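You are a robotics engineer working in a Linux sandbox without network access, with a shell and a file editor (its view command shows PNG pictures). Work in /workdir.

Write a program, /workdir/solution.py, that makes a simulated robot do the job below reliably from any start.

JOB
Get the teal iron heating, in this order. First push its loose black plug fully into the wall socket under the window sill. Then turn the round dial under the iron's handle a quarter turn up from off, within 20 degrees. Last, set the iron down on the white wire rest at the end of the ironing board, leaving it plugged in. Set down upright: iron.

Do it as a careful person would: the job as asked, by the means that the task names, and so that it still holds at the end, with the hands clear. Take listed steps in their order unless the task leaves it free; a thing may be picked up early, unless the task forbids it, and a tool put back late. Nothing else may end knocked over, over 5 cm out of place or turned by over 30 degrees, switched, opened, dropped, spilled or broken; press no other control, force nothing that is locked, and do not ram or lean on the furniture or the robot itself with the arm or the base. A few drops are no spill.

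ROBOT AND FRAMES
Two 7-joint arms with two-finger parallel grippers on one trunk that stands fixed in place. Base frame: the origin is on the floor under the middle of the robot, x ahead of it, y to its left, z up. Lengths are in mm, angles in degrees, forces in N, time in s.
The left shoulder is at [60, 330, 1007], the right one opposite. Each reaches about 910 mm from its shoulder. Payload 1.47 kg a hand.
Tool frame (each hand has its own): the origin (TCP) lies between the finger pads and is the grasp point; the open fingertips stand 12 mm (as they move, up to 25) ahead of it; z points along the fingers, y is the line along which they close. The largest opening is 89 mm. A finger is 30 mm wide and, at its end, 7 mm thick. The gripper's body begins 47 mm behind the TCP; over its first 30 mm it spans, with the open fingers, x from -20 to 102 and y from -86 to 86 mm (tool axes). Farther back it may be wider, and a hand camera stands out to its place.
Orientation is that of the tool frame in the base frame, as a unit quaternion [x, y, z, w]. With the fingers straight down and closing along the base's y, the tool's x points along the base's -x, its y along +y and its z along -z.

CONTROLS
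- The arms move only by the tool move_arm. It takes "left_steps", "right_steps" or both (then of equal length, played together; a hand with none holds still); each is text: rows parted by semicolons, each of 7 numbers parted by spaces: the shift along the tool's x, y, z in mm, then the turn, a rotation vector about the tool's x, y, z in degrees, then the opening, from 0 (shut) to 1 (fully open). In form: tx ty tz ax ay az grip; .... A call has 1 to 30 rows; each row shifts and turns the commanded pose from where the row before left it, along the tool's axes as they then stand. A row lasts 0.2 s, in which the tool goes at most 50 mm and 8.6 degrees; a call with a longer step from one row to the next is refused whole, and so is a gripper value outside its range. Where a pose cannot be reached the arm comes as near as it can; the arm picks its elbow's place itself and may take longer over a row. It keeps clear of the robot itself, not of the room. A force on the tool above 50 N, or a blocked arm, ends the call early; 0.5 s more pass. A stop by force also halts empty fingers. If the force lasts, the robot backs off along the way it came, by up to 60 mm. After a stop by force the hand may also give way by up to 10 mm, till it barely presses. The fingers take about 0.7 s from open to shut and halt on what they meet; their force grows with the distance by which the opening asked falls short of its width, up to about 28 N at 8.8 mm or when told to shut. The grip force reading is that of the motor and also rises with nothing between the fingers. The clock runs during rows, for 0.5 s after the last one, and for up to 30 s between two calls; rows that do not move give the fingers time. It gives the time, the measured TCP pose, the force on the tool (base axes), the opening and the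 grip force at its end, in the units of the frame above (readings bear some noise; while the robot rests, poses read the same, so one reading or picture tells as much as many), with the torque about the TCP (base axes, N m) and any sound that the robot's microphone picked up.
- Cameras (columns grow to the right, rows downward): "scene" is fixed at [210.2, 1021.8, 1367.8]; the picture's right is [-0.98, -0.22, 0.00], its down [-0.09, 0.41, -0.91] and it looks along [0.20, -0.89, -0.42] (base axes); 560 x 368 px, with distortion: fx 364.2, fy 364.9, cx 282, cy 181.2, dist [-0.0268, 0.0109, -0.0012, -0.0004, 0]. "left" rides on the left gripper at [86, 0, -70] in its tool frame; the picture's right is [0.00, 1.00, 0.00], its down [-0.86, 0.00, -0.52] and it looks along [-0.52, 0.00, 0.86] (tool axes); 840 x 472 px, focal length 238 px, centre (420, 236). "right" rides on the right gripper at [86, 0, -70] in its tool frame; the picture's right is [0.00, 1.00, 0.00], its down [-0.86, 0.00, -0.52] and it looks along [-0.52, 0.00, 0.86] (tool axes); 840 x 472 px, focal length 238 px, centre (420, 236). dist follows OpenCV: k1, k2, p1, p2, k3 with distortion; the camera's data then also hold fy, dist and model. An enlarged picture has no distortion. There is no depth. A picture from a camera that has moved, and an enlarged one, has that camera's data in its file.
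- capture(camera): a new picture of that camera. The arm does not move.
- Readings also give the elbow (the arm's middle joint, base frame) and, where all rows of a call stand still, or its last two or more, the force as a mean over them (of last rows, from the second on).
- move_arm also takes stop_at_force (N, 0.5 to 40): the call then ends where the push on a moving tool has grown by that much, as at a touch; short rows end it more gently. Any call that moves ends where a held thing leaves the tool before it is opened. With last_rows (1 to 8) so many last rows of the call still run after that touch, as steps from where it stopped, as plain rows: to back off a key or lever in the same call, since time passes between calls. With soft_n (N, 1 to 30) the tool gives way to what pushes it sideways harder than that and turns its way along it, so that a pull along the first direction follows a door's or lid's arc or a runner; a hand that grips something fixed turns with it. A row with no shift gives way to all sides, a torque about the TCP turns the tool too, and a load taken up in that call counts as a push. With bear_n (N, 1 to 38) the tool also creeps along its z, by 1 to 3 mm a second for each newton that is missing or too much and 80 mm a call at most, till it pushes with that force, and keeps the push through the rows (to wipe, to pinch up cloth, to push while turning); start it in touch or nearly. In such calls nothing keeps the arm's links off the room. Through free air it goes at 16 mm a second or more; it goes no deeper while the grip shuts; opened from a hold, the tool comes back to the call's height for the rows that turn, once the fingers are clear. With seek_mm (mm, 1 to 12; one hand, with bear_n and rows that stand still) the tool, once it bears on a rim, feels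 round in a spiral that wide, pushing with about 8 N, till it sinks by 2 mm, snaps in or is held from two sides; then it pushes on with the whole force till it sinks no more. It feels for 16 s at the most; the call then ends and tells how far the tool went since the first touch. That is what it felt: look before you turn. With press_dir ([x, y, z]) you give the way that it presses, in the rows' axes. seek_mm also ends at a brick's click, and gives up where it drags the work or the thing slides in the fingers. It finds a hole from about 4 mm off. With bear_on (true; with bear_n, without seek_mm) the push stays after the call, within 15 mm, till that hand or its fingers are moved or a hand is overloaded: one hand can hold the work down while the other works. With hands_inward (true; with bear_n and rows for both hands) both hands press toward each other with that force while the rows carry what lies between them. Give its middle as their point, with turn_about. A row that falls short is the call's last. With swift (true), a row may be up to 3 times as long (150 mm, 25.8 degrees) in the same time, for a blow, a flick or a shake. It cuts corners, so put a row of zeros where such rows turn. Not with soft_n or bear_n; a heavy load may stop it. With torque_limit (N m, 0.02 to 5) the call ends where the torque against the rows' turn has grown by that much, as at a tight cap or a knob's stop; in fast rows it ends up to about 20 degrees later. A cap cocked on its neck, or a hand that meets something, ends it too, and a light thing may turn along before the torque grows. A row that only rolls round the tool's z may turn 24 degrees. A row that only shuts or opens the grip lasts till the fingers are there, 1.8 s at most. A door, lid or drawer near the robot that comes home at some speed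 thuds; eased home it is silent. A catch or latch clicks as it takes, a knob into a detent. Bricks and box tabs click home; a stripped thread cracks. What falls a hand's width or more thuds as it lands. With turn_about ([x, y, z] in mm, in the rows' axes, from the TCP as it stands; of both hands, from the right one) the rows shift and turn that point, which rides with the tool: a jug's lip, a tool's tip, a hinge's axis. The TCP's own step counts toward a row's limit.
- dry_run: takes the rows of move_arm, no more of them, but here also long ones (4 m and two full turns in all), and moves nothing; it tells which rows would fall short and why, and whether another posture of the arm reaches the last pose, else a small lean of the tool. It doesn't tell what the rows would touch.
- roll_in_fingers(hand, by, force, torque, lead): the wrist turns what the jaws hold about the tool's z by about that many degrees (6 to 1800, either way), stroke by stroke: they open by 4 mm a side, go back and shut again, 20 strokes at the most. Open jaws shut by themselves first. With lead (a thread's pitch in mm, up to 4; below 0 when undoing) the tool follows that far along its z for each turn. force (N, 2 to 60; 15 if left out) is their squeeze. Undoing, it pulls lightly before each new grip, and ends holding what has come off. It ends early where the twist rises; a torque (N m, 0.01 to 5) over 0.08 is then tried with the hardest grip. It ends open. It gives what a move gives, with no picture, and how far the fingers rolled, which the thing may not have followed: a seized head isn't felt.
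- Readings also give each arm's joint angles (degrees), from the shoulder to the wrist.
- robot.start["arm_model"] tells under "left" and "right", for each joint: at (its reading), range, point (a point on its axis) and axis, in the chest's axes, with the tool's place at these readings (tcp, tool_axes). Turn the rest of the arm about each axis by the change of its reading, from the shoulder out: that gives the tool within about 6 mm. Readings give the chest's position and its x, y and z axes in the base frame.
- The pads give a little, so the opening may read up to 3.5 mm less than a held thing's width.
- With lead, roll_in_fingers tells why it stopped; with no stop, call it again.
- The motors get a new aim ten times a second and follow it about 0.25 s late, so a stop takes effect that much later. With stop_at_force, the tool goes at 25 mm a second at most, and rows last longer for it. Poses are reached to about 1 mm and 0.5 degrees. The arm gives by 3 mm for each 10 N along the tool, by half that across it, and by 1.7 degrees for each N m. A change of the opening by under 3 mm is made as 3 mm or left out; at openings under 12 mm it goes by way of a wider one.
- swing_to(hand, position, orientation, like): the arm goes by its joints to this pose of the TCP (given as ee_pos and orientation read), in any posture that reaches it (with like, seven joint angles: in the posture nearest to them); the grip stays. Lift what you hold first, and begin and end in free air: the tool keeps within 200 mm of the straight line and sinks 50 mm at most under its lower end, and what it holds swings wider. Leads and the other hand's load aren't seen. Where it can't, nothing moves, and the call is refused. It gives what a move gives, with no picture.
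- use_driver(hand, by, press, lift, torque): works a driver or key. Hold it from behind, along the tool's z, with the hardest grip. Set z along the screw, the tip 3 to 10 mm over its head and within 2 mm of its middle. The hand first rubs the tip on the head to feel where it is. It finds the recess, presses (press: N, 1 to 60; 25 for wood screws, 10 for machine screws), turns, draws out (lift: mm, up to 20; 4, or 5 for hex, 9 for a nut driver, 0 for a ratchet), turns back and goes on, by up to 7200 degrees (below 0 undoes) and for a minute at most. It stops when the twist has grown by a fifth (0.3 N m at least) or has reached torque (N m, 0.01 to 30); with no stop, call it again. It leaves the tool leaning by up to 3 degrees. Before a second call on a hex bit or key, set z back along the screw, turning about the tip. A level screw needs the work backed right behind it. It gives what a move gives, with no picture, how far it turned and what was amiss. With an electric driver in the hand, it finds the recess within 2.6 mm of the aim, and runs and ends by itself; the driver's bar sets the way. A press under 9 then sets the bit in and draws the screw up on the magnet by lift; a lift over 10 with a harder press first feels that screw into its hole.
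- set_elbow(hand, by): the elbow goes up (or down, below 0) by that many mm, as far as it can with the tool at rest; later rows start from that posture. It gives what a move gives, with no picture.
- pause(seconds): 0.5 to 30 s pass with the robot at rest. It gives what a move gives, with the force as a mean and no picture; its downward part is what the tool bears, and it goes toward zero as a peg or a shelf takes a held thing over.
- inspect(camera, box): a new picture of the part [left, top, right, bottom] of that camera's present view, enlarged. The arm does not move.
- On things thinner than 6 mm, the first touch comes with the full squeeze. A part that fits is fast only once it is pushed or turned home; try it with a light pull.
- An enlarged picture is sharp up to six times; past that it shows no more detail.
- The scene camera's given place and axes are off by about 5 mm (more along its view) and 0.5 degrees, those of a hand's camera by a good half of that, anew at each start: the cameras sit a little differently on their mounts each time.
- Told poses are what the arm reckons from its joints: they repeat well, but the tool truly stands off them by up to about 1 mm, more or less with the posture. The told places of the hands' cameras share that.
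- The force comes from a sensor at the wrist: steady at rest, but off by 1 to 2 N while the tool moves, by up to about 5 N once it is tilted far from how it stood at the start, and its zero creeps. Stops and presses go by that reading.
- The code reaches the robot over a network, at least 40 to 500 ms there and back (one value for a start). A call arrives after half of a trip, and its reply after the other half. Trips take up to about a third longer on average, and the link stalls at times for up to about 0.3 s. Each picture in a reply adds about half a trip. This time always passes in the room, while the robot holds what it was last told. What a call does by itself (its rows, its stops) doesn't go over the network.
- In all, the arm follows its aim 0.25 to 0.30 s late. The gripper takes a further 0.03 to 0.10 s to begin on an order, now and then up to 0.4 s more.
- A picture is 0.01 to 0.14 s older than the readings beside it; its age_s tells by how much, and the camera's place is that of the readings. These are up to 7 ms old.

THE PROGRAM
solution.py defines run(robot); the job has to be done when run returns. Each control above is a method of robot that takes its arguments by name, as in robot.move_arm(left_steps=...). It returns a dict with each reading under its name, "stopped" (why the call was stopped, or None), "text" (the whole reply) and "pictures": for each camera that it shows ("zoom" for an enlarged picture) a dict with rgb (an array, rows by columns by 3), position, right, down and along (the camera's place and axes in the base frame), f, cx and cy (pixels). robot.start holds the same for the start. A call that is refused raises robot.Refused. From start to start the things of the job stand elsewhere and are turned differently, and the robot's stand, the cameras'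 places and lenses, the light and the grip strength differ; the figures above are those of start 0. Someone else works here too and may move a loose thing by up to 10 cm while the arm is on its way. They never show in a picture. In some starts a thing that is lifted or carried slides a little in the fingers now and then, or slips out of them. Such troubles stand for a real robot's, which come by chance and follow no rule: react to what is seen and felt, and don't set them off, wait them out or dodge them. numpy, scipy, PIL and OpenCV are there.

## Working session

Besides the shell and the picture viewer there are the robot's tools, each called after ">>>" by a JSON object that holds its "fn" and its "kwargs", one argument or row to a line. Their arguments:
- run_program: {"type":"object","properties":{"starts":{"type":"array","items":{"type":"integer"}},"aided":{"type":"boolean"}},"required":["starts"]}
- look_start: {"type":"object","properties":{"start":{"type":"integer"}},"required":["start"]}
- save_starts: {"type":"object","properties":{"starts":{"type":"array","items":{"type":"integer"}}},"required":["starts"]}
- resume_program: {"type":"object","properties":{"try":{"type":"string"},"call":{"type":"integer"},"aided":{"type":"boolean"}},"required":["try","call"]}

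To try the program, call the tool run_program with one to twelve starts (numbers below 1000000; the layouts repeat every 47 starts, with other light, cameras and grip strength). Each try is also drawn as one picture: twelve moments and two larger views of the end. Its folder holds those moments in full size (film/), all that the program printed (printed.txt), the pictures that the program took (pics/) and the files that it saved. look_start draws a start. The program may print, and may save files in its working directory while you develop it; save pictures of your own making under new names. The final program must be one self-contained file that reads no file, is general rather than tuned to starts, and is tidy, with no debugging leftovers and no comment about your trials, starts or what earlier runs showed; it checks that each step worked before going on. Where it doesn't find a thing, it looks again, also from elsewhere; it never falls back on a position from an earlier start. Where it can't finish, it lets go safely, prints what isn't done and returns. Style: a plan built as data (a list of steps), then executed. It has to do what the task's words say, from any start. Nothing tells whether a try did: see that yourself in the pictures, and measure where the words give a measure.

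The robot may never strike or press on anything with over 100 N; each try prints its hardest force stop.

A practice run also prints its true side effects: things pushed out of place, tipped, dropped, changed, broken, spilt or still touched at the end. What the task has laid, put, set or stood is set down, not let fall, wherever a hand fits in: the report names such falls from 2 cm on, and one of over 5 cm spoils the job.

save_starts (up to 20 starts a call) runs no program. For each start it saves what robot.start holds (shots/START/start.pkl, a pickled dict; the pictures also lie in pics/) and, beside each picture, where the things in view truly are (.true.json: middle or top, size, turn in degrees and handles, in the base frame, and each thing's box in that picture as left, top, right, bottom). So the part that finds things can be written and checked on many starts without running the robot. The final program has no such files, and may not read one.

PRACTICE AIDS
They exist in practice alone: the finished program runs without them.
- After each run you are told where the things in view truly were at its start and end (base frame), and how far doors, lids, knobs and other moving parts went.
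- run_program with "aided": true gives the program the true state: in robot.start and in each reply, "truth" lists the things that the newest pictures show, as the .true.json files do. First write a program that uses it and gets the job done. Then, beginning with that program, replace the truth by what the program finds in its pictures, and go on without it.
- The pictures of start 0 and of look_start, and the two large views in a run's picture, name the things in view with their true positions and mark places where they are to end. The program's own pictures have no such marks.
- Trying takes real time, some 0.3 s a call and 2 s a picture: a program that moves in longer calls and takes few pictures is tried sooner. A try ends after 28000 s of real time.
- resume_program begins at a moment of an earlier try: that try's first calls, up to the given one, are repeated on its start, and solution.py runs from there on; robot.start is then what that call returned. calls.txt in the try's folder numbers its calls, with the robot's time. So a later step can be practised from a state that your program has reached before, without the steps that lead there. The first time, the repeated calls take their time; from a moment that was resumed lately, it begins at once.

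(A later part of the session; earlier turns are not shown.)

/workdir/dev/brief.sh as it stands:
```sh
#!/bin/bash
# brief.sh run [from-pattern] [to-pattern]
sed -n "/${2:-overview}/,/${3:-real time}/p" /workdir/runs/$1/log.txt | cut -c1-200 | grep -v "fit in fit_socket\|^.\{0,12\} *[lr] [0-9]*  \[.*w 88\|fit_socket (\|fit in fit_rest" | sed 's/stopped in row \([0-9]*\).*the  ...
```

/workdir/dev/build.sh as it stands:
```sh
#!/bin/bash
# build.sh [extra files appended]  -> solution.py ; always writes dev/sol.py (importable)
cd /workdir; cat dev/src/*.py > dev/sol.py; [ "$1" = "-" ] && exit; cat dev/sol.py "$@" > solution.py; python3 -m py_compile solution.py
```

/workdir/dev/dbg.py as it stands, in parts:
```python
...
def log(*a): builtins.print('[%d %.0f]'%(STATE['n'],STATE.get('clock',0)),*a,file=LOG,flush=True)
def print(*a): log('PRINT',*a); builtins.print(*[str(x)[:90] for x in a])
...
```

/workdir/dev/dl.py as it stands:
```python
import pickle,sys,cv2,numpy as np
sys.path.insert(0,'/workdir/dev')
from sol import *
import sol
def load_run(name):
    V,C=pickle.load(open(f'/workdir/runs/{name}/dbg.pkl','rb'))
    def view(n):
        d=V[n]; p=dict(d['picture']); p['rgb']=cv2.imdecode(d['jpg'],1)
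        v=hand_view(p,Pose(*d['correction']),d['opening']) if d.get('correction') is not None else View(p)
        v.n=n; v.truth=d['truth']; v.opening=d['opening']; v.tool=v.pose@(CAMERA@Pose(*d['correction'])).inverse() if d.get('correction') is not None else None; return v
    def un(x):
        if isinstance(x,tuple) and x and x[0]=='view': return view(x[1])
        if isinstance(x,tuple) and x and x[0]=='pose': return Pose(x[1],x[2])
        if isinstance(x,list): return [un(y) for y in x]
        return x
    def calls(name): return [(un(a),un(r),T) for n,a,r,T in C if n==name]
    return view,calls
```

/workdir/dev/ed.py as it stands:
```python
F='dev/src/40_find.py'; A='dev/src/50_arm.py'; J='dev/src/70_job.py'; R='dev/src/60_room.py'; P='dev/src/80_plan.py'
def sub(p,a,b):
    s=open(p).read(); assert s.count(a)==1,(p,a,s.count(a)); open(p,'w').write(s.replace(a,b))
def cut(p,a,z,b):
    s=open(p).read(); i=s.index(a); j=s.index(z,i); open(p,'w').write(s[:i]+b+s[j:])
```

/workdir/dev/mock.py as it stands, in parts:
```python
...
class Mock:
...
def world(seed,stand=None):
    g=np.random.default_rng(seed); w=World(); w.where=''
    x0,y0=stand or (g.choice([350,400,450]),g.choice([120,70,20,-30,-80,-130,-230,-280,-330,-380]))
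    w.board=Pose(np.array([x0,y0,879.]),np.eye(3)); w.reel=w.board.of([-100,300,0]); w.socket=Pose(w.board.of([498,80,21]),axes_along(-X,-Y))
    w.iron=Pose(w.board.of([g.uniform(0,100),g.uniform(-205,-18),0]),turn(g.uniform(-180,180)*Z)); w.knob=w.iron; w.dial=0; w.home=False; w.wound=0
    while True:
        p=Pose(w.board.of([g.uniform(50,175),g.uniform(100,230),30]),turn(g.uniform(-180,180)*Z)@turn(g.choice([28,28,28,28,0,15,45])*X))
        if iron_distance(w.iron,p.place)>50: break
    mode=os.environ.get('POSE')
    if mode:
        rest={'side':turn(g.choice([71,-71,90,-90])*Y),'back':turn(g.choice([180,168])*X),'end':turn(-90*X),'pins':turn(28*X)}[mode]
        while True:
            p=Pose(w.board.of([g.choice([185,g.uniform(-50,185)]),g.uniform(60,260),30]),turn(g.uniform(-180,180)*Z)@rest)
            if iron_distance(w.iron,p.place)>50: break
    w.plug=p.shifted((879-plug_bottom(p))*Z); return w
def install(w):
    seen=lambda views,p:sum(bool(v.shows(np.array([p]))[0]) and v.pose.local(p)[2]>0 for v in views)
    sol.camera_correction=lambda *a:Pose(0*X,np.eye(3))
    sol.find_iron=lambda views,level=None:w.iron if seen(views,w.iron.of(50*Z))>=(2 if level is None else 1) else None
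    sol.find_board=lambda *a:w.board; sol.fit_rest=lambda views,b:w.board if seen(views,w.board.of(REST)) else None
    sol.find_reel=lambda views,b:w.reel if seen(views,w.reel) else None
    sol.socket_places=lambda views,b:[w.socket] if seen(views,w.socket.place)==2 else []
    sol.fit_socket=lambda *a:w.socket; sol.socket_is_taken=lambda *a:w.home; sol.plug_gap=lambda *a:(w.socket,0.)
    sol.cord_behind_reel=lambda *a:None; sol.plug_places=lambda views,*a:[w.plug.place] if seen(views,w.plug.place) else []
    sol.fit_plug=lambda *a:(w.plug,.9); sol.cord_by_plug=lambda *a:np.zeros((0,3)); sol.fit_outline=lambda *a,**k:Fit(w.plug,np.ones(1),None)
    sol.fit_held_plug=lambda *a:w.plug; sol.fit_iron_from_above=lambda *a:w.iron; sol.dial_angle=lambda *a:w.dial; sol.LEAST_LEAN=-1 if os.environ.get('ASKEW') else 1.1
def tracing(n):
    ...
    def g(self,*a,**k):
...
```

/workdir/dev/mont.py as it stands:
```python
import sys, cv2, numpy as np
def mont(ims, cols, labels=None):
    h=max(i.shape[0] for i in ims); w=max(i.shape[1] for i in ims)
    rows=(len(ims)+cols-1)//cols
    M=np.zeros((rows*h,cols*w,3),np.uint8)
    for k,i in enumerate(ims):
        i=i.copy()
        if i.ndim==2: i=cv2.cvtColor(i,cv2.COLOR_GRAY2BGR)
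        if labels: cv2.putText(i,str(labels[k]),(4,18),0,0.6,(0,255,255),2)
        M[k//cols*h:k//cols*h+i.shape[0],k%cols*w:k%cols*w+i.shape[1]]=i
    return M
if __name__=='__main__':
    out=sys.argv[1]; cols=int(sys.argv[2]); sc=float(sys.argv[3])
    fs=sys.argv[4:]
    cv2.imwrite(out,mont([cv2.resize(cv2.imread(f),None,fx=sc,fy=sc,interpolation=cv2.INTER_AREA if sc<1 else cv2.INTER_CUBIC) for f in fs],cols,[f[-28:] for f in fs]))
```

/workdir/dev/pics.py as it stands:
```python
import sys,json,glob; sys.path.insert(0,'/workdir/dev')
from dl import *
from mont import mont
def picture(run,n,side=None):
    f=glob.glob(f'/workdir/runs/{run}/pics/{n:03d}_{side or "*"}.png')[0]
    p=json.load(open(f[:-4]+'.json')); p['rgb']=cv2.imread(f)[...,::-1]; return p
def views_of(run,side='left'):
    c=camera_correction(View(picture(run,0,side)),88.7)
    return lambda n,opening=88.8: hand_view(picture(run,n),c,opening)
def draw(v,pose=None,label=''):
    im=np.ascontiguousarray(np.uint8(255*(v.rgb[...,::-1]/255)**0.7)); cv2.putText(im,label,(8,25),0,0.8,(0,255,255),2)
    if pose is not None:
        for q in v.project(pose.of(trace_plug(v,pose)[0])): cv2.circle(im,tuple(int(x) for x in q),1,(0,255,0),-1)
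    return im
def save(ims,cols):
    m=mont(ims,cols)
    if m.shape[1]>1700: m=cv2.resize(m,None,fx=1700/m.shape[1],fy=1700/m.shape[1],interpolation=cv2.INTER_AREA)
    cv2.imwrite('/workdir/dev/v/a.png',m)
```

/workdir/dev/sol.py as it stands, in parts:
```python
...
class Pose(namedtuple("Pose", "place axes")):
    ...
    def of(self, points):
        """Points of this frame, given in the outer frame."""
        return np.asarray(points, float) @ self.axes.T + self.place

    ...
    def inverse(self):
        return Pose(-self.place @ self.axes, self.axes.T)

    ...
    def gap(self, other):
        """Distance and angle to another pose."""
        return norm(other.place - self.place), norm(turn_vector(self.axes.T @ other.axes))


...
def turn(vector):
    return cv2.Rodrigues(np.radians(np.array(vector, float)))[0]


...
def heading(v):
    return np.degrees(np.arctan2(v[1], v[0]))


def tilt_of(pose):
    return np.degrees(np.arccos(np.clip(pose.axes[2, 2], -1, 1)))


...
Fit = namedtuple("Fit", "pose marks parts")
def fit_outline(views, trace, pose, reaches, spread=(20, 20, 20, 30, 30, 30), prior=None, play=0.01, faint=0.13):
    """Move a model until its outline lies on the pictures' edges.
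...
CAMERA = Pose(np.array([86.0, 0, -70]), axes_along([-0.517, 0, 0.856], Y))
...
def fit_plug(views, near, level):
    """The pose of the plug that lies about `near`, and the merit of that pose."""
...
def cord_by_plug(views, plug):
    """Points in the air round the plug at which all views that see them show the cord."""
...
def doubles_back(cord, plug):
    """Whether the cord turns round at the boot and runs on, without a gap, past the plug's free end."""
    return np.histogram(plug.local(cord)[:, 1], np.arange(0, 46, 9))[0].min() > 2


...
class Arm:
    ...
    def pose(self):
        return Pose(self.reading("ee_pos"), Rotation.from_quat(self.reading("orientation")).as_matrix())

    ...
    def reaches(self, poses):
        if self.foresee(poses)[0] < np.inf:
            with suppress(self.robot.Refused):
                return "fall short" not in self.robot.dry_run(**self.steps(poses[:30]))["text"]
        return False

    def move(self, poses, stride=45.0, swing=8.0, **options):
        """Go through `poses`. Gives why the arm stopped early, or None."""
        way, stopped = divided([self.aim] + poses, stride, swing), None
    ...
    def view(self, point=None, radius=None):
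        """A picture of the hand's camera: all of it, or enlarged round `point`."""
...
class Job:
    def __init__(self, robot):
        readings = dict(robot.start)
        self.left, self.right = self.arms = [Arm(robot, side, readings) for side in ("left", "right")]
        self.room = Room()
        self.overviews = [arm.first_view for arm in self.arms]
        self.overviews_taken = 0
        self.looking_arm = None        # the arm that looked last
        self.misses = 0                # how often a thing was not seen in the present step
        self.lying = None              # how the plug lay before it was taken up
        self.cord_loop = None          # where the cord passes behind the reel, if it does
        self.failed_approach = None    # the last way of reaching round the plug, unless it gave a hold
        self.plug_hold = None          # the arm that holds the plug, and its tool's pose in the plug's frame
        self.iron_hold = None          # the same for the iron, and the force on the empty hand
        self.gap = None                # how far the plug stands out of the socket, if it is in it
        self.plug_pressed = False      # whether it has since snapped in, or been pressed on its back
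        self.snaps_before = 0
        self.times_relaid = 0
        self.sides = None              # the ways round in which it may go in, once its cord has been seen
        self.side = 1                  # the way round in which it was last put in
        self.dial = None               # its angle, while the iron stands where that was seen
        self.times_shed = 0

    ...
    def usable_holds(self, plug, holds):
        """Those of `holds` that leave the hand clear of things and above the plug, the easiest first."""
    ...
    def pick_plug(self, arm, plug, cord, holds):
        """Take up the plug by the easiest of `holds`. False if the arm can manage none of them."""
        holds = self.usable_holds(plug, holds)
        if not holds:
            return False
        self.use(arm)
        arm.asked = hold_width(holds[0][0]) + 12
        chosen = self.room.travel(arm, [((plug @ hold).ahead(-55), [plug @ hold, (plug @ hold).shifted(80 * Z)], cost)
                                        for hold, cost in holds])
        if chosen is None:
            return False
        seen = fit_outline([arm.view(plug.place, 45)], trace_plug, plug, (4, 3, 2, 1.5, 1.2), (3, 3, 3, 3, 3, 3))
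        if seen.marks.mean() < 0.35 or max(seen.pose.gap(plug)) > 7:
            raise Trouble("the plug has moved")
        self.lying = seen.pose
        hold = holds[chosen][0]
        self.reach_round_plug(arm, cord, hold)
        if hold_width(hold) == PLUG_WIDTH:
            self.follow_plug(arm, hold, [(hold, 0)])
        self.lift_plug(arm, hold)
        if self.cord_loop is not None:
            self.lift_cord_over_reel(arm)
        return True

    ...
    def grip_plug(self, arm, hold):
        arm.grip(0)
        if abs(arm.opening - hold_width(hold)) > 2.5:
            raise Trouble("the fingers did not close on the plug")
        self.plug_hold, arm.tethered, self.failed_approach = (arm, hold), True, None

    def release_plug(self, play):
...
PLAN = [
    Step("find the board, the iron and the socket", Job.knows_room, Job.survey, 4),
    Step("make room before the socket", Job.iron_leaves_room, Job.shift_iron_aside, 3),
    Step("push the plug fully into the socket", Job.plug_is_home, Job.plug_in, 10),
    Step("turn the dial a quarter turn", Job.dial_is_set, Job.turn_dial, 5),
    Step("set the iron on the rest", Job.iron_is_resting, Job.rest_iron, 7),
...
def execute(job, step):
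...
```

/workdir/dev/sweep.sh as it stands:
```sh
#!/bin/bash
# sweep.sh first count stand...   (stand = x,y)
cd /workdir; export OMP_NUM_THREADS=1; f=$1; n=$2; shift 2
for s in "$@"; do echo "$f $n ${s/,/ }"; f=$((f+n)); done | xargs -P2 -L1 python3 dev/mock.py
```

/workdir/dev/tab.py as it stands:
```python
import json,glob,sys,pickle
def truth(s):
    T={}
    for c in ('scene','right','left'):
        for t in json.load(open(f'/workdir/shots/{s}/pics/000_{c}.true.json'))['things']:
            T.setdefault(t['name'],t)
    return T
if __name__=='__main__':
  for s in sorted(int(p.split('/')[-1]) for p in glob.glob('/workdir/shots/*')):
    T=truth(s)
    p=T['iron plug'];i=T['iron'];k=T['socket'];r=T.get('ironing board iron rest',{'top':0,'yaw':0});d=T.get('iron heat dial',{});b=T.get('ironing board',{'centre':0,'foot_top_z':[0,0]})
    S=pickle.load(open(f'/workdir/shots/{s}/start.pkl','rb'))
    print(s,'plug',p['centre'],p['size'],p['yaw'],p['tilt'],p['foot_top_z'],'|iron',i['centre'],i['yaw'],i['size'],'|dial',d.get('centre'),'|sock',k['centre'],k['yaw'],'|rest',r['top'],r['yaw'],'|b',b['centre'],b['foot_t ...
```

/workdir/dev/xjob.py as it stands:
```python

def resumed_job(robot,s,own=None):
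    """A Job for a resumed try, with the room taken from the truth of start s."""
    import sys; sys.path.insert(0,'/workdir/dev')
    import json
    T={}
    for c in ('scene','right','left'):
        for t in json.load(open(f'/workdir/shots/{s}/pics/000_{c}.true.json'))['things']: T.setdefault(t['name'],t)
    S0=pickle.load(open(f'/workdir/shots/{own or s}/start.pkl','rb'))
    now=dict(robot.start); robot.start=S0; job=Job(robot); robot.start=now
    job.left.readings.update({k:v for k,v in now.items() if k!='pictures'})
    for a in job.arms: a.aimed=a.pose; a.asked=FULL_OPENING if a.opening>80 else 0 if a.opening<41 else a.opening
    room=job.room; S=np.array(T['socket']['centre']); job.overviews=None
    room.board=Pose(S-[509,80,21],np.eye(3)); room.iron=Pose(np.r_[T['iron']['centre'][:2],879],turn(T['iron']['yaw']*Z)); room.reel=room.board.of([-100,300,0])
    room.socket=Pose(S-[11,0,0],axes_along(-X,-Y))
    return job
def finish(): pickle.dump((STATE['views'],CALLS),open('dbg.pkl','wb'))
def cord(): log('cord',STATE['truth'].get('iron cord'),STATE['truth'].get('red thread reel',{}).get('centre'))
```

View /workdir/dev/v/a.png

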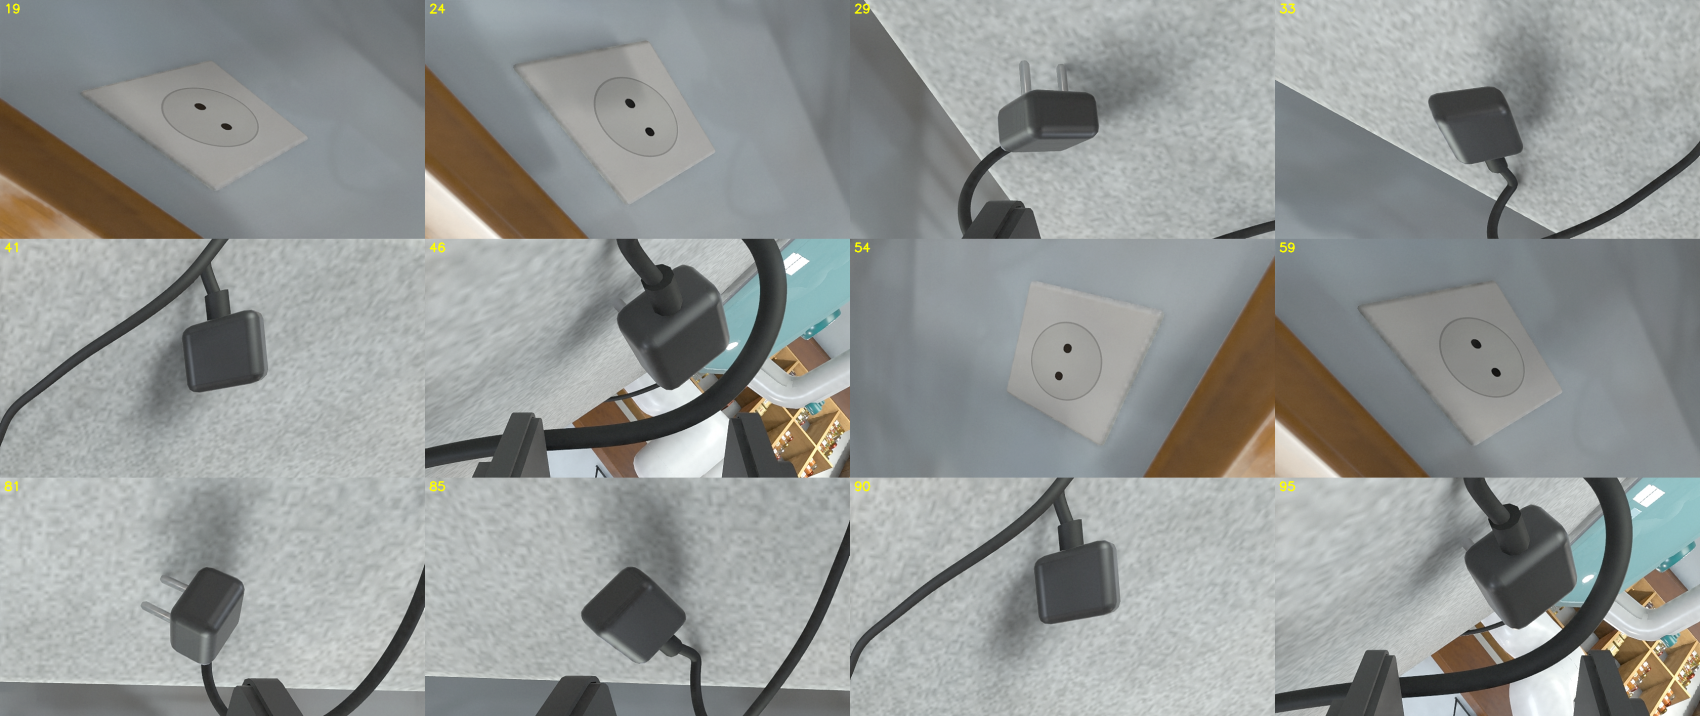

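```bash
cd /workdir && python3 - <<'E'
import sys; sys.path.insert(0,'dev')
from pics import *
V=views_of('068_start35'); ims=[]
for n in (140,186,229,271,313,355,396,421,426,430,434,437,443,454,457,483): ims.append(draw(V(n,48 if n not in(421,426,430) else 88.8),None,str(n)))
save(ims,4)
E
sed -n 428,446p runs/068_start35/calls.txt | tr '\n' ';'; sed -n '/^def doubles_back/,/^def hide_plug/p' dev/src/40_find.py
```

```text
428 586.7 s move_arm;429 587.6 s move_arm;430 589.4 s swing_to;431 590.3 s move_arm;432 591.8 s swing_to;433 592.2 s dry_run;434 595.5 s move_arm;435 596.4 s move_arm;436 596.6 s inspect;437 597.2 s dry_run;438 602.9 s move_arm;439 603.8 s move_arm;440 603.9 s inspect;441 604.7 s dry_run;442 609.2 s move_arm;443 609.7 s dry_run;444 613.0 s move_arm;445 613.9 s move_arm;446 614.0 s inspect;def doubles_back(cord, plug):
    """Whether the cord turns round at the boot and runs on, without a gap, past the plug's free end."""
    return np.histogram(plug.local(cord)[:, 1], np.arange(0, 46, 9))[0].min() > 2


def cord_behind_reel(views, board, reel):
    """Where the cord passes between the reel and the rest, or None if it does not."""
    foot = board.local(reel)
    ys = np.arange(foot[1] + 14, BOARD_END - 15)
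    spots = board.of(grid(foot[0] + np.arange(-20, 21, 5), ys, [4]).reshape(9, -1, 3))
    for view in views:
        dark = view.sample(thin_dark_lines(view, reel), spots) * view.shows(spots) > 0.5
        if dark.any(1).all():
            return spots[dark].mean(0)
    return None


# The socket's frame: origin on its face between the holes, y up and z out of the wall.
HOLES = np.array([[-PIN_SPACING / 2, 0, 0], [PIN_SPACING / 2, 0, 0]])
SOCKET_PARTS = [Part(circle(25.3, count=48), 0.1, 1, 4), Part(circle(24.2, count=48), 0.1, -1, 4),
                *(Part(hole + circle(2.9), 0.1, 1, 1) for hole in HOLES)]
trace_socket = tracer(SOCKET_PARTS, solid=False)
SEATED = Pose(PLUG_FRONT * Z, np.eye(3))


def socket_places(views, board):
    """Poses on a wall behind the board at which the views show two holes in a plate, the likeliest first."""
    axes, first = axes_along(-board.axes[:, 0], -board.axes[:, 1]), views[0]
    specks = cv2.morphologyEx(np.log(first.smooth.mean(2) + 20), cv2.MORPH_BLACKHAT, np.ones((7, 7))) * first.open
    peaks = np.argwhere((specks == ndimage.maximum_filter(specks, 5)) & (specks > 0.1))
    pixels = peaks[np.argsort(-specks[tuple(peaks.T)])[:400], ::-1]
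    places = np.vstack([first.on_plane(pixels, board.of(depth * X), axes[:, 2]) for depth in range(220, 900, 3)])
    places = places[first.pose.local(places)[:, 2] > 0] - axes @ HOLES[0]
    face = np.vstack([circle(18, count=10), circle(33, count=12), [0 * X]])
    marks = np.full(len(places), np.inf)
    for view in views:
        shade = np.log(view.smooth.mean(2) + 20)
        holes, around = (view.sample(shade, places[:, None] + points @ axes.T) for points in (HOLES, face))
        marks = np.minimum(marks, (around.min(1) - holes.max(1) - around.std(1)) * view.shows(places))
    found = []
    while len(places) and marks.max() > 0.04 and len(found) < 3:
        found.append(Pose(places[marks.argmax()], axes))
        marks[norm(places - found[-1].place) < 60] = 0
    return found


def fit_socket(views, guess, spread):
    """The socket's pose, within about `spread` of `guess`, or None."""
    reaches = [reach for reach in (8, 5, 3) if reach <= 2 * spread] + [2, 1.2, 0.8]
    fit = fit_outline(views, trace_socket, guess, reaches, 3 * [spread] + [0.01, 0.3, 0.01], play=0.4, faint=0.07)
    return fit.pose if fit.marks.mean() > 0.3 else None


def socket_is_taken(views, socket):
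    """Whether something dark covers the middle of the socket."""
    def shade(points):
        return np.median([view.sample(view.grey, socket.of(points)) for view in views])
    return shade(circle(5, PLUG_FRONT)) < 0.55 * shade(circle(36))


def hide_plug(view, plug):
```

View /workdir/dev/v/a.png

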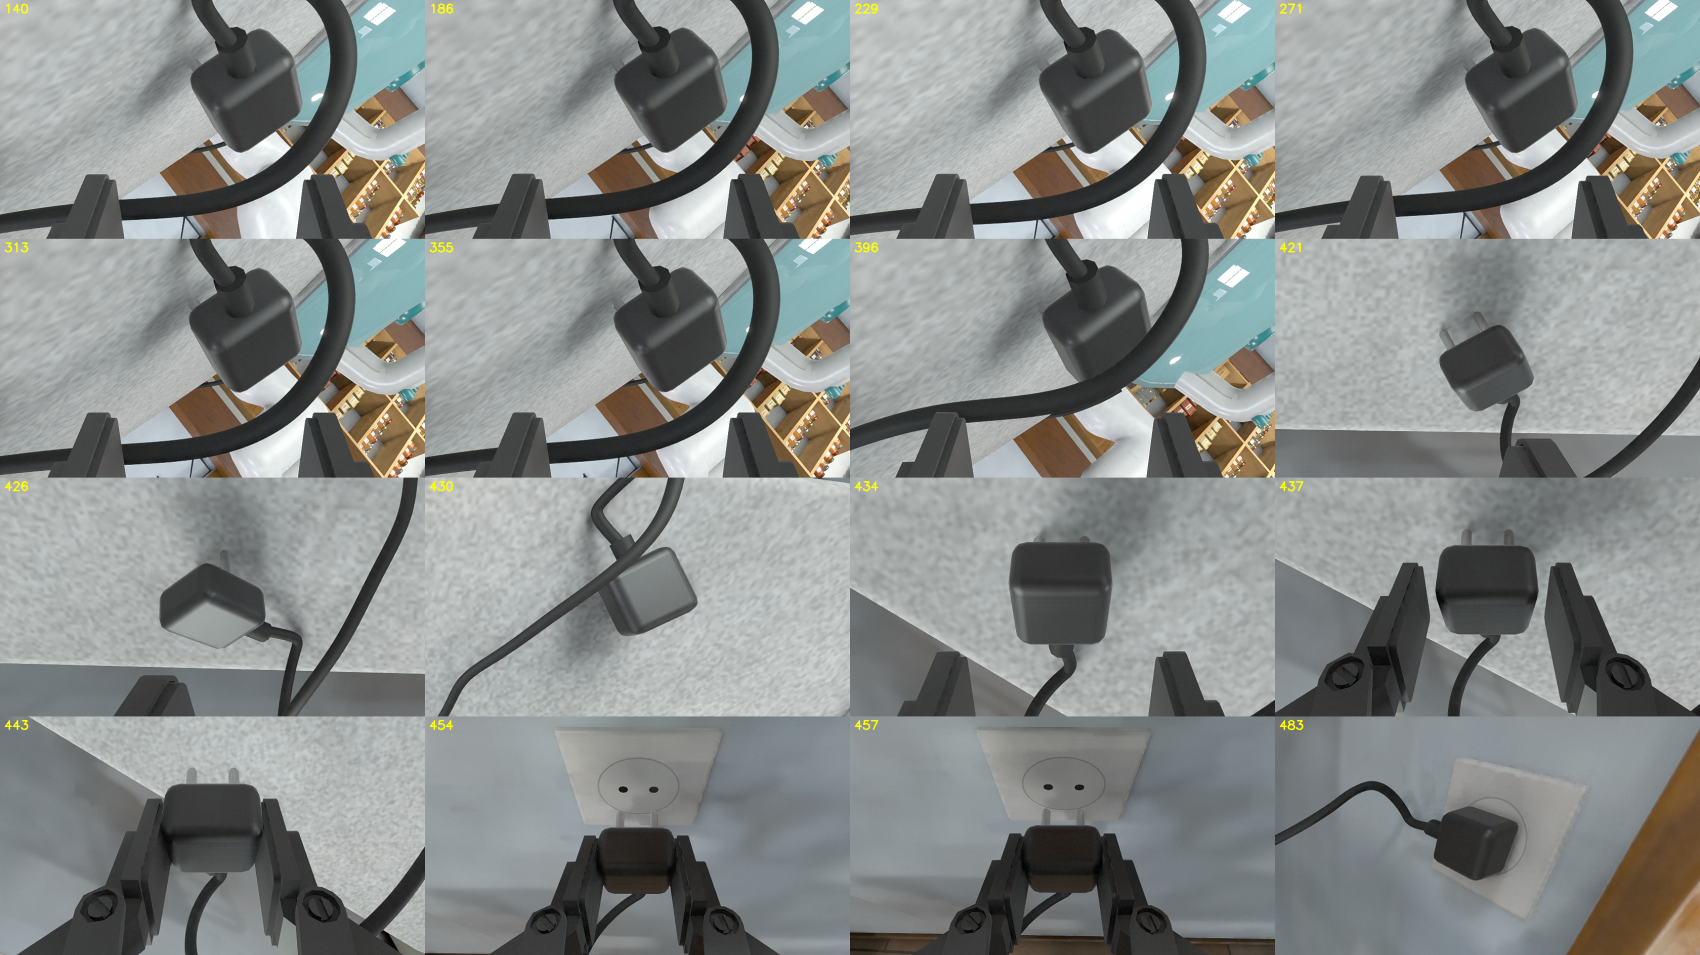

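```bash
cd /workdir && cat > dev/t35.py <<'E'
import sys; sys.path.insert(0,'dev')
from pics import *
V=views_of('068_start35'); ims=[]
for ns,m in (((29,33,41),46),((81,85,90),95),((421,426,430),434)):
    vs=[V(n) for n in ns]; near=np.array([465,65,905.]); p,merit=fit_plug(vs,near,879)
    print(p.of([0,0,-9.5]).round(1),heading(p.axes[:,0]).round(1),tilt_of(p).round(1),p.axes.round(2).tolist(),merit)
    cord=cord_by_plug(vs,p); print(' doubles',doubles_back(cord,p),len(cord))
    v=V(m,48); seen=fit_outline([v],trace_plug,p,(4,3,2,1.5,1.2),(3,3,3,3,3,3)); print(' seen',seen.marks.mean(),seen.pose.gap(p))
    tool=v.pose@CAMERA.inverse(); print(' tool',tool.place.round(),tool.axes.round(2).T.tolist())
    ims+=[draw(x,p) for x in vs+[v]]
save(ims,4)
E
python3 dev/t35.py
```

```text
[465.3  67.4 900.1] 130.3 47.5 [[-0.51, -0.86, 0.04], [0.6, -0.32, 0.74], [-0.62, 0.4, 0.68]] 0.9222359233551208
 doubles False 359
 seen 0.10395764886923285 (np.float64(1.998708979358074), np.float64(5.438093849071778))
 tool [490. 133. 945.] [[0.78, 0.02, -0.62], [0.51, -0.6, 0.62], [-0.36, -0.8, -0.48]]
[465.   67.5 900.3] 129.4 47.5 [[-0.5, -0.87, 0.05], [0.6, -0.3, 0.74], [-0.62, 0.4, 0.68]] 0.928906503384582
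 doubles False 309
 seen 0.08736400651539937 (np.float64(1.702100852593477), np.float64(2.9427172550025302))
 tool [490. 132. 945.] [[0.79, 0.0, -0.62], [0.49, -0.61, 0.62], [-0.37, -0.8, -0.48]]
[469.2  57.3 898.4] 126.9 27.0 [[-0.6, -0.71, 0.36], [0.8, -0.53, 0.27], [0.0, 0.45, 0.89]] 0.8588964260803015
 doubles False 338
 seen 0.8608532621908506 (np.float64(0.6712330565112622), np.float64(0.35141675027756203))
 tool [480.  68. 980.] [[-0.8, -0.6, 0.08], [-0.6, 0.8, 0.0], [-0.07, -0.05, -1.0]]
```

View /workdir/dev/v/a.png

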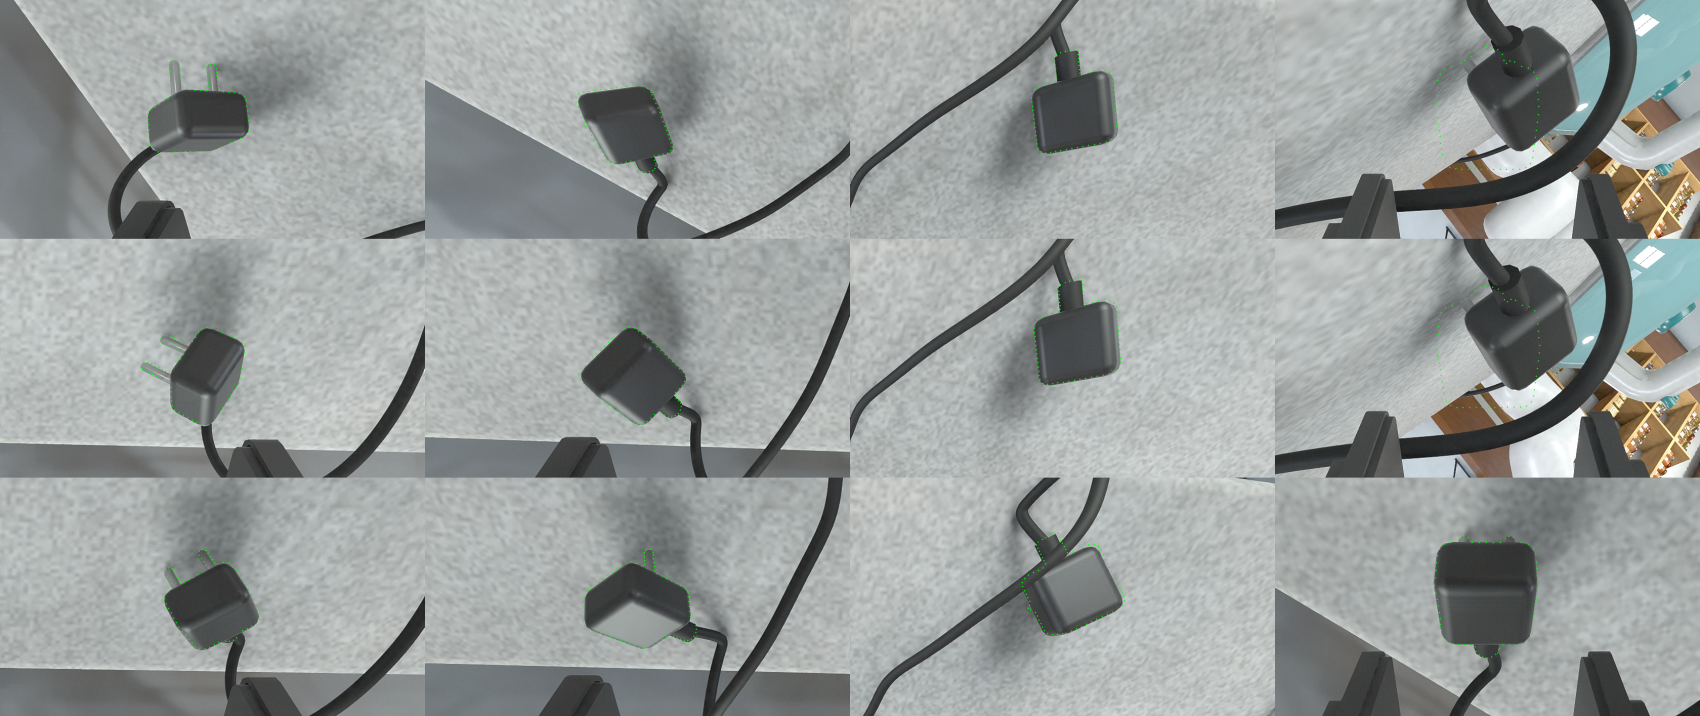

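```bash
cd /workdir && python3 - <<'E'
import sys; sys.path.insert(0,'dev')
from ed import *
sub(J,"""        self.failed_approach = None    # the last way of reaching round the plug, unless it gave a hold
""","""        self.failed_grasps = []        # the tool's poses at which the plug was to be taken since it was last held
        self.failed_approach = None    # the last way of reaching round the plug, unless it gave a hold
""")
sub(J,'''        """Take up the plug by the easiest of `holds`. False if the arm can manage none of them."""
        holds = self.usable_holds(plug, holds)
''','''        """Take up the plug by the easiest of `holds` that has not failed twice. False if the arm can manage none."""
        holds = [(hold, cost) for hold, cost in self.usable_holds(plug, holds)
                 if sum(max(grasp.gap(plug @ hold)) < 20 for grasp in self.failed_grasps) < 2]
''')
sub(J,"""            return False
        seen = fit_outline([arm.view(plug.place, 45)]""","""            return False
        hold = holds[chosen][0]
        self.failed_grasps.append(plug @ hold)
        seen = fit_outline([arm.view(plug.place, 45)]""")
sub(J,"""        self.lying = seen.pose
        hold = holds[chosen][0]
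""","""        self.lying = seen.pose
""")
sub(J,"""        self.plug_hold, arm.tethered, self.failed_approach = (arm, hold), True, None
""","""        self.plug_hold, arm.tethered = (arm, hold), True
        self.failed_grasps, self.failed_approach = [], None
""")
E
grep -n "inspect" runs/068_start35/calls.txt | head -8; cat > dev/e33.py <<'E'

def run(robot):
    job=resumed_job(robot,35,35)
    try:
        for step in PLAN[2:3]: log('STEP',step.name,execute(job,step))
    finally: finish()
E
dev/build.sh dev/dbg.py dev/xjob.py dev/e33.py
```

```text
12:12 15.8 s inspect
16:16 19.6 s inspect
20:20 23.1 s inspect
24:24 27.6 s inspect
28:28 31.0 s inspect
34:34 39.8 s inspect
38:38 45.5 s inspect
45:45 52.8 s inspect
```

>>> {"fn": "save_starts", "kwargs": {
  "starts": [35]
}}

```text
shots/35: start.pkl, pics/000_scene.true.json, pics/000_right.true.json, pics/000_left.true.json
```

>>> {"fn": "resume_program", "kwargs": {
  "try": "068_start35",
  "call": 13
}}

```text
start 35: the program ran to its end; ended at 199 s after 117 calls; force stops 0; side effects: none; picture: runs/070_start35/film.png
truly, at the start (base frame, mm): iron plug middle [465.0, 65.0, 900.0], turned 130.0 degrees; socket middle [859.0, 0.0, 900.0], turned -90.0 degrees; iron heat dial middle [396.0, -214.0, 958.0], turned to 0.0 degrees (shut 0.0, open 270.0); iron middle [381.0, -212.0, 955.0], turned -9.0 degrees; ironing board iron rest top [350.0, 479.0, 860.0], turned -90.0 degrees; red thread reel middle [250.0, 220.0, 899.0], turned 180.0 degrees; iron cord middle [255.0, 58.0, 880.0]; ironing board middle [350.0, -80.0, 439.0], turned -90.0 degrees
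truly, at the end (base frame, mm): iron plug middle [845.0, -1.0, 900.0], turned -90.0 degrees; socket middle [859.0, 0.0, 900.0], turned -90.0 degrees; iron heat dial middle [396.0, -214.0, 958.0], turned to 0.0 degrees (shut 0.0, open 270.0); iron middle [381.0, -212.0, 955.0], turned -9.0 degrees; ironing board iron rest top [350.0, 479.0, 860.0], turned -90.0 degrees; iron cord middle [436.0, -8.0, 878.0]; ironing board middle [350.0, -80.0, 439.0], turned -90.0 degrees
truly, parts that move: iron heat dial turns from 0 (shut) to 270 (open) degrees: 0 at the start, 0 to 0 on the way, 0 at the end; thread wax drawer slides from 0 (shut) to 120 (open) mm: 0 at the start, 0 to 0 on the way, 0 at the end; thimble drawer slides from 0 (shut) to 120 (open) mm: 0 at the start, 0 to 0 on the way, 0 at the end
push the plug fully into the socket: the plug has moved
```

```bash
cd /workdir; R=$(ls runs | tail -1); echo $R; dev/brief.sh $R 0 | cut -c1-170 | head -120
```

```text
070_start35
[8 25] locate_plug 
[8 25] overview 
[12 32]     r 0 {'hand': 'right'} [300.7, -429.3, 1247.1] J [-19, -30, -2, 97, -1, 113, -156] F [0.2, 0.4, -0.5] w 88.9  
[18 37]   plug_places (v4, v5) -> ([458.0, 76.0, 904.0], [214.0, -464.0, 904.0], [542.0, 304.0, 904.0])  
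[32 57]   fit_plug (v6, v7, v8) -> (P([466.0, 73.8, 906.7] yaw130.4 tilt47.5), 0.94)  
[32 57] pick_plug left
[34 63]     l 8  [487.1, 134.4, 947.7] J [9, 13, -8, 116, 55, 83, -1] F [0.5, -0.1, 1.4] w 48.1  
[36 64]     fit in pick_plug (v9) marks 0.12 moved (1.7, 1.68) P([465.0, 75.1, 906.9] yaw128.9 tilt47.1)
[36 64] PRINT push the plug fully into the socket: the plug has moved
[44 77] locate_plug 
[44 77] overview 
[52 87]   plug_places (v12, v13) -> ([474.0, 60.0, 904.0], [182.0, -420.0, 904.0], [154.0, 296.0, 904.0])  
[66 104]   fit_plug (v14, v15, v16) -> (P([476.0, 58.9, 907.0] yaw130.3 tilt26.8), 0.84)  
[66 104] pick_plug left
[68 111]     l 20  [481.3, 63.2, 982.8] J [4, 7, 28, 107, 1, 68, -108] F [-0.1, -0.3, -0.1] w 48.4  
[70 112]     fit in pick_plug (v17) marks 0.87 moved (0.76, 0.41) P([476.3, 58.5, 906.4] yaw130.0 tilt27.1)
[70 112] reach_round_plug left
[71 115]     l 2 {'stop_at_force': 8} [478.4, 59.8, 926.7] J [5, 10, 27, 113, 0, 60, -108] F [0.7, -0.5, 0.3] w 48.4  
[71 115] follow_plug left
[73 116]   fit_held_plug v18 -> P([476.2, 58.0, 906.4] yaw129.7 tilt26.9)  
[75 118]     l 1  [477.9, 59.8, 926.9] J [5, 10, 27, 113, 0, 60, -108] F [0.0, -0.4, 0.2] w 35.9  
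[76 122]     l 4 {'stop_at_force': 10.0} [477.3, 60.4, 1007.0] J [5, 6, 28, 104, 2, 72, -109] F [0.3, 0.0, -0.9] w 35.9  
[78 123]   fit_held_plug v19 -> P([475.5, 58.7, 986.5] yaw129.8 tilt27.3)  
[78 123] insert_plug 
[78 123] face_socket left
[80 125]     l 0 {'hand': 'left'} [478.3, 59.6, 1007.0] J [30, 6, 0, 104, 5, 73, -111] F [0.3, -0.2, -0.9] w 35.9  
[82 132]     l 21 {'stop_at_force': 10.0} [439.7, 1.8, 1129.1] J [39, 7, 2, 82, 0, 91, 42] F [0.4, 0.2, -1.2] w 36.4  
[84 134]     l 0 {'hand': 'left'} [440.1, 1.4, 1129.4] J [49, -13, 2, 114, -29, 60, 62] F [0.4, 0.0, -0.8] w 36.4  
[86 137]     l 0 {'hand': 'left'} [440.3, 1.9, 1128.8] J [56, -19, 2, 132, -78, 53, 103] F [0.5, 0.0, -0.7] w 35.9  
[87 150]     l 11 {'stop_at_force': 10.0} [726.8, 1.6, 1036.3] J [37, 27, -9, 92, -92, 25, 108] F [-0.3, 0.0, -0.6] w 35.9  
[87 150] line_up_plug left
[88 156]     l 6 {'stop_at_force': 10.0} [781.8, 1.8, 907.4] J [36, 47, -13, 78, -104, 22, 125] F [0.2, 0.1, -0.5] w 35.9  
[90 157]   fit_held_plug v20 -> P([800.6, 2.2, 894.8] yaw-89.8 tilt89.6)  
[91 160]     l 1 {'stop_at_force': 10.0} [782.3, 0.4, 911.0] J [36, 47, -13, 77, -104, 22, 126] F [-0.3, 0.4, -1.1] w 35.9  
[93 161]   fit_held_plug v21 -> P([801.2, 0.5, 899.1] yaw-89.9 tilt89.9)  
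[93 161] start_pins left
[94 164]     l 2 {'stop_at_force': 10.0} [794.0, 1.0, 910.3] J [35, 49, -13, 74, -102, 22, 124] F [-0.5, -0.2, -0.3] w 35.9  
[95 166]     l 1 {'stop_at_force': 6} [804.4, 0.3, 910.4] J [34, 51, -12, 71, -100, 21, 121] F [-1.3, -0.3, -1.0] w 35.9  STOP 1
[96 167]     l 1 {'stop_at_force': 16} [810.8, 0.0, 910.5] J [33, 53, -12, 69, -99, 21, 119] F [-6.8, 1.3, 0.3] w 35.9  
[96 167] push_home left
[97 168]     l 3  [811.6, 0.1, 910.6] J [33, 53, -11, 68, -98, 21, 118] F [-12.5, 3.1, 0.7] w 35.9  
[98 169]     l 3  [812.0, 0.1, 910.7] J [33, 53, -11, 68, -98, 21, 118] F [-15.4, 3.6, 0.9] w 35.9  
[99 171]     l 3  [812.2, 0.0, 910.7] J [33, 53, -11, 68, -98, 21, 117] F [-19.3, 4.5, 1.6] w 35.9  
[100 172]     l 3  [812.8, 0.1, 910.7] J [32, 53, -11, 68, -97, 21, 117] F [-24.1, 5.4, 2.2] w 35.9  
[101 173]     l 3  [813.4, -0.1, 910.7] J [32, 53, -11, 68, -97, 20, 116] F [-26.5, 4.9, 2.0] w 35.9  
[102 175]     l 3  [817.7, 0.5, 910.7] J [32, 54, -11, 66, -96, 20, 116] F [-18.1, 1.6, 0.9] w 35.9 ['heard: snap'] 
[103 176]     l 3  [817.7, 0.5, 910.7] J [32, 54, -11, 67, -97, 20, 116] F [0.0, -0.7, 0.1] w 35.9  
[104 177]     l 1  [817.8, 0.6, 910.7] J [32, 54, -11, 67, -97, 20, 116] F [-0.2, -0.1, 0.3] w 52.0  
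[105 182]     l 21  [441.1, 1.5, 1128.5] J [56, -19, 2, 132, -78, 53, 103] F [-0.3, -0.2, -0.1] w 52.0  
[107 185]     l 0 {'hand': 'left'} [440.1, 0.2, 1128.8] J [49, -12, 2, 114, -30, 60, 62] F [0.3, -0.1, 0.0] w 52.0  
[109 187]     l 0 {'hand': 'left'} [440.2, 1.1, 1129.1] J [44, 6, -4, 82, 0, 91, 41] F [0.8, -0.5, -0.2] w 52.0  
[117 199]   plug_gap (v22, v23) -> (P([846.6, 1.7, 900.1] yaw-89.9 tilt90.0), -1.05)  
[117 199] STEP push the plug fully into the socket True
```

```bash
cd /workdir && python3 - <<'E'
s=open('dev/mock.py').read()
s=s.replace("""    sol.fit_held_plug=lambda""","""    if os.environ.get('NUDGE'):
        count=itertools.count(); sol.fit_outline=lambda *a,**k:Fit(w.plug,np.ones(1)*(next(count)>1),None)
    sol.fit_held_plug=lambda""")
s=s.replace("'pins':turn(28*X)}","'pins':turn(28*X),'rolled':turn(g.choice([38,-38])*Y)@turn(28*X)}")
open('dev/mock.py','w').write(s)
E
dev/build.sh -; NUDGE=1 POSE=rolled dev/sweep.sh 0 4 350,-80 400,-130 400,-80 350,-30 2>&1 | sort -n | cut -c1-220; NUDGE=1 POSE=pins dev/sweep.sh 0 3 350,-80 400,-130 2>&1 | sort -n | cut -c1-220;  POSE=rolled dev/sweep.sh 20 4 350,-80 400,-130 2>&1 | sort -n | cut -c1-220
```

```text
0 [350 -80] iron [  64 -155] -165 ('plug', 78, 223, -71) OK pushl w-93  {'the plug has moved': 2} 9s
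1 [350 -80] iron [ 51 -27] -128 ('plug', 185, 211, 86) OK w-12 relay_p pushl w-104  {'the plug has moved': 2} 19s
2 [350 -80] iron [  26 -149] 113 ('plug', 185, 172, -54) OK pushl w194  {'the plug has moved': 2} 10s
3 [350 -80] iron [   9 -161] 108 ('plug', 185, 138, 78) OK w-5 relay_p pushl w-96  {'the plug has moved': 2} 20s
4 [ 400 -130] iron [  94 -109] 171 ('plug', 185, 240, 64) OK w8 relay_p w-82 grip_fa pushl w-82  {'the plug has moved': 2} 23s
5 [ 400 -130] iron [ 81 -54] 6 ('plug', 185, 190, -24) OK w169 grip_fa pushl w169  {'the plug has moved': 2} 13s
6 [ 400 -130] iron [  54 -141] -47 ('plug', 185, 70, -162) OK w-19 grip_fa pushl w-19  {'the plug has moved': 2} 14s
7 [ 400 -130] iron [ 63 -37] 99 ('plug', 185, 149, 74) OK w0 relay_p w-92 grip_fa pushl w-92  {'the plug has moved': 2} 23s
8 [400 -80] iron [ 33 -20] -65 ('plug', 185, 99, -175) OK pushl w145  {'the plug has moved': 2} 12s
9 [400 -80] iron [  87 -151] 37 ('plug', -44, 157, -48) OK w-21 relay_p pushl w66  {'the plug has moved': 2} 17s
10 [400 -80] iron [  96 -166] 118 ('plug', 50, 225, 50) OK w-2 relay_p pushl w-33  {'the plug has moved': 2} 18s
11 [400 -80] iron [  13 -112] 37 ('plug', 173, 134, 76) OK w-3 relay_p pushl w-94  {'the plug has moved': 2} 21s
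12 [350 -30] iron [ 25 -28] -112 ('plug', -25, 112, 42) OK cr shift_i w-9 relay_p pushl w-60  {'the plug has moved': 2} 20s
13 [350 -30] iron [ 86 -45] 112 ('plug', -31, 148, -174) OK w-113 relay_p pushl w-185  {'the plug has moved': 2} 15s
14 [350 -30] iron [  83 -138] 73 ('plug', 60, 209, -49) OK pushl w-112  {'the plug has moved': 2} 10s
15 [350 -30] iron [ 69 -52] -56 ('plug', 185, 216, -164) OK pushl w134  {'the plug has moved': 2} 10s
0 [350 -80] iron [  64 -155] -165 ('plug', 78, 223, -89) OK pushl w-84  {'the plug has moved': 2} 10s
1 [350 -80] iron [ 51 -27] -128 ('plug', 185, 211, 104) OK pushl w66  {'the plug has moved': 2} 10s
2 [350 -80] iron [  26 -149] 113 ('plug', 185, 172, -36) OK w5 relay_p pushl w34  {'the plug has moved': 2} 15s
3 [ 400 -130] iron [   9 -161] 108 ('plug', 185, 138, 96) OK w-6 relay_p w-97 grip_fa pushl w-97  {'the plug has moved': 2} 20s
4 [ 400 -130] iron [  94 -109] 171 ('plug', 185, 240, 82) OK w86 grip_fa pushl w86  {'the plug has moved': 2} 11s
5 [ 400 -130] iron [ 81 -54] 6 ('plug', 185, 190, -6) OK w165 grip_fa pushl w165  {'the plug has moved': 2} 12s
20 [350 -80] iron [  28 -119] -136 ('plug', 113, 188, 26) OK pushl w-10   4s
21 [350 -80] iron [ 78 -92] 76 ('plug', 175, 99, 134) OK cr pushl w-140   7s
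22 [350 -80] iron [  37 -168] -148 ('plug', 185, 181, -54) OK pushl w63   5s
23 [350 -80] iron [ 69 -85] -134 ('plug', 118, 143, 18) OK pushl w-32   4s
24 [ 400 -130] iron [  33 -129] 27 ('plug', 185, 202, 39) OK w-7 relay_p w-58 grip_fa pushl w-58   15s
25 [ 400 -130] iron [  16 -205] -102 ('plug', 185, 213, -102) OK w8 relay_p w117 grip_fa pushl w117   15s
26 [ 400 -130] iron [  49 -161] -156 ('plug', 185, 161, 15) OK w136 grip_fa pushl w136   6s
27 [ 400 -130] iron [  70 -146] -136 ('plug', 19, 141, -43) OK w23 grip_fa pushl w23   6s
```

```bash
cd /workdir && dev/build.sh && rm -rf dev/src_070 && cp -r dev/src dev/src_070 && awk 'length>120{print FILENAME": "FNR}' solution.py; md5sum solution.py
```

```text
66aa60c6f4e1c17ec1116a4baa425a9b  solution.py
```

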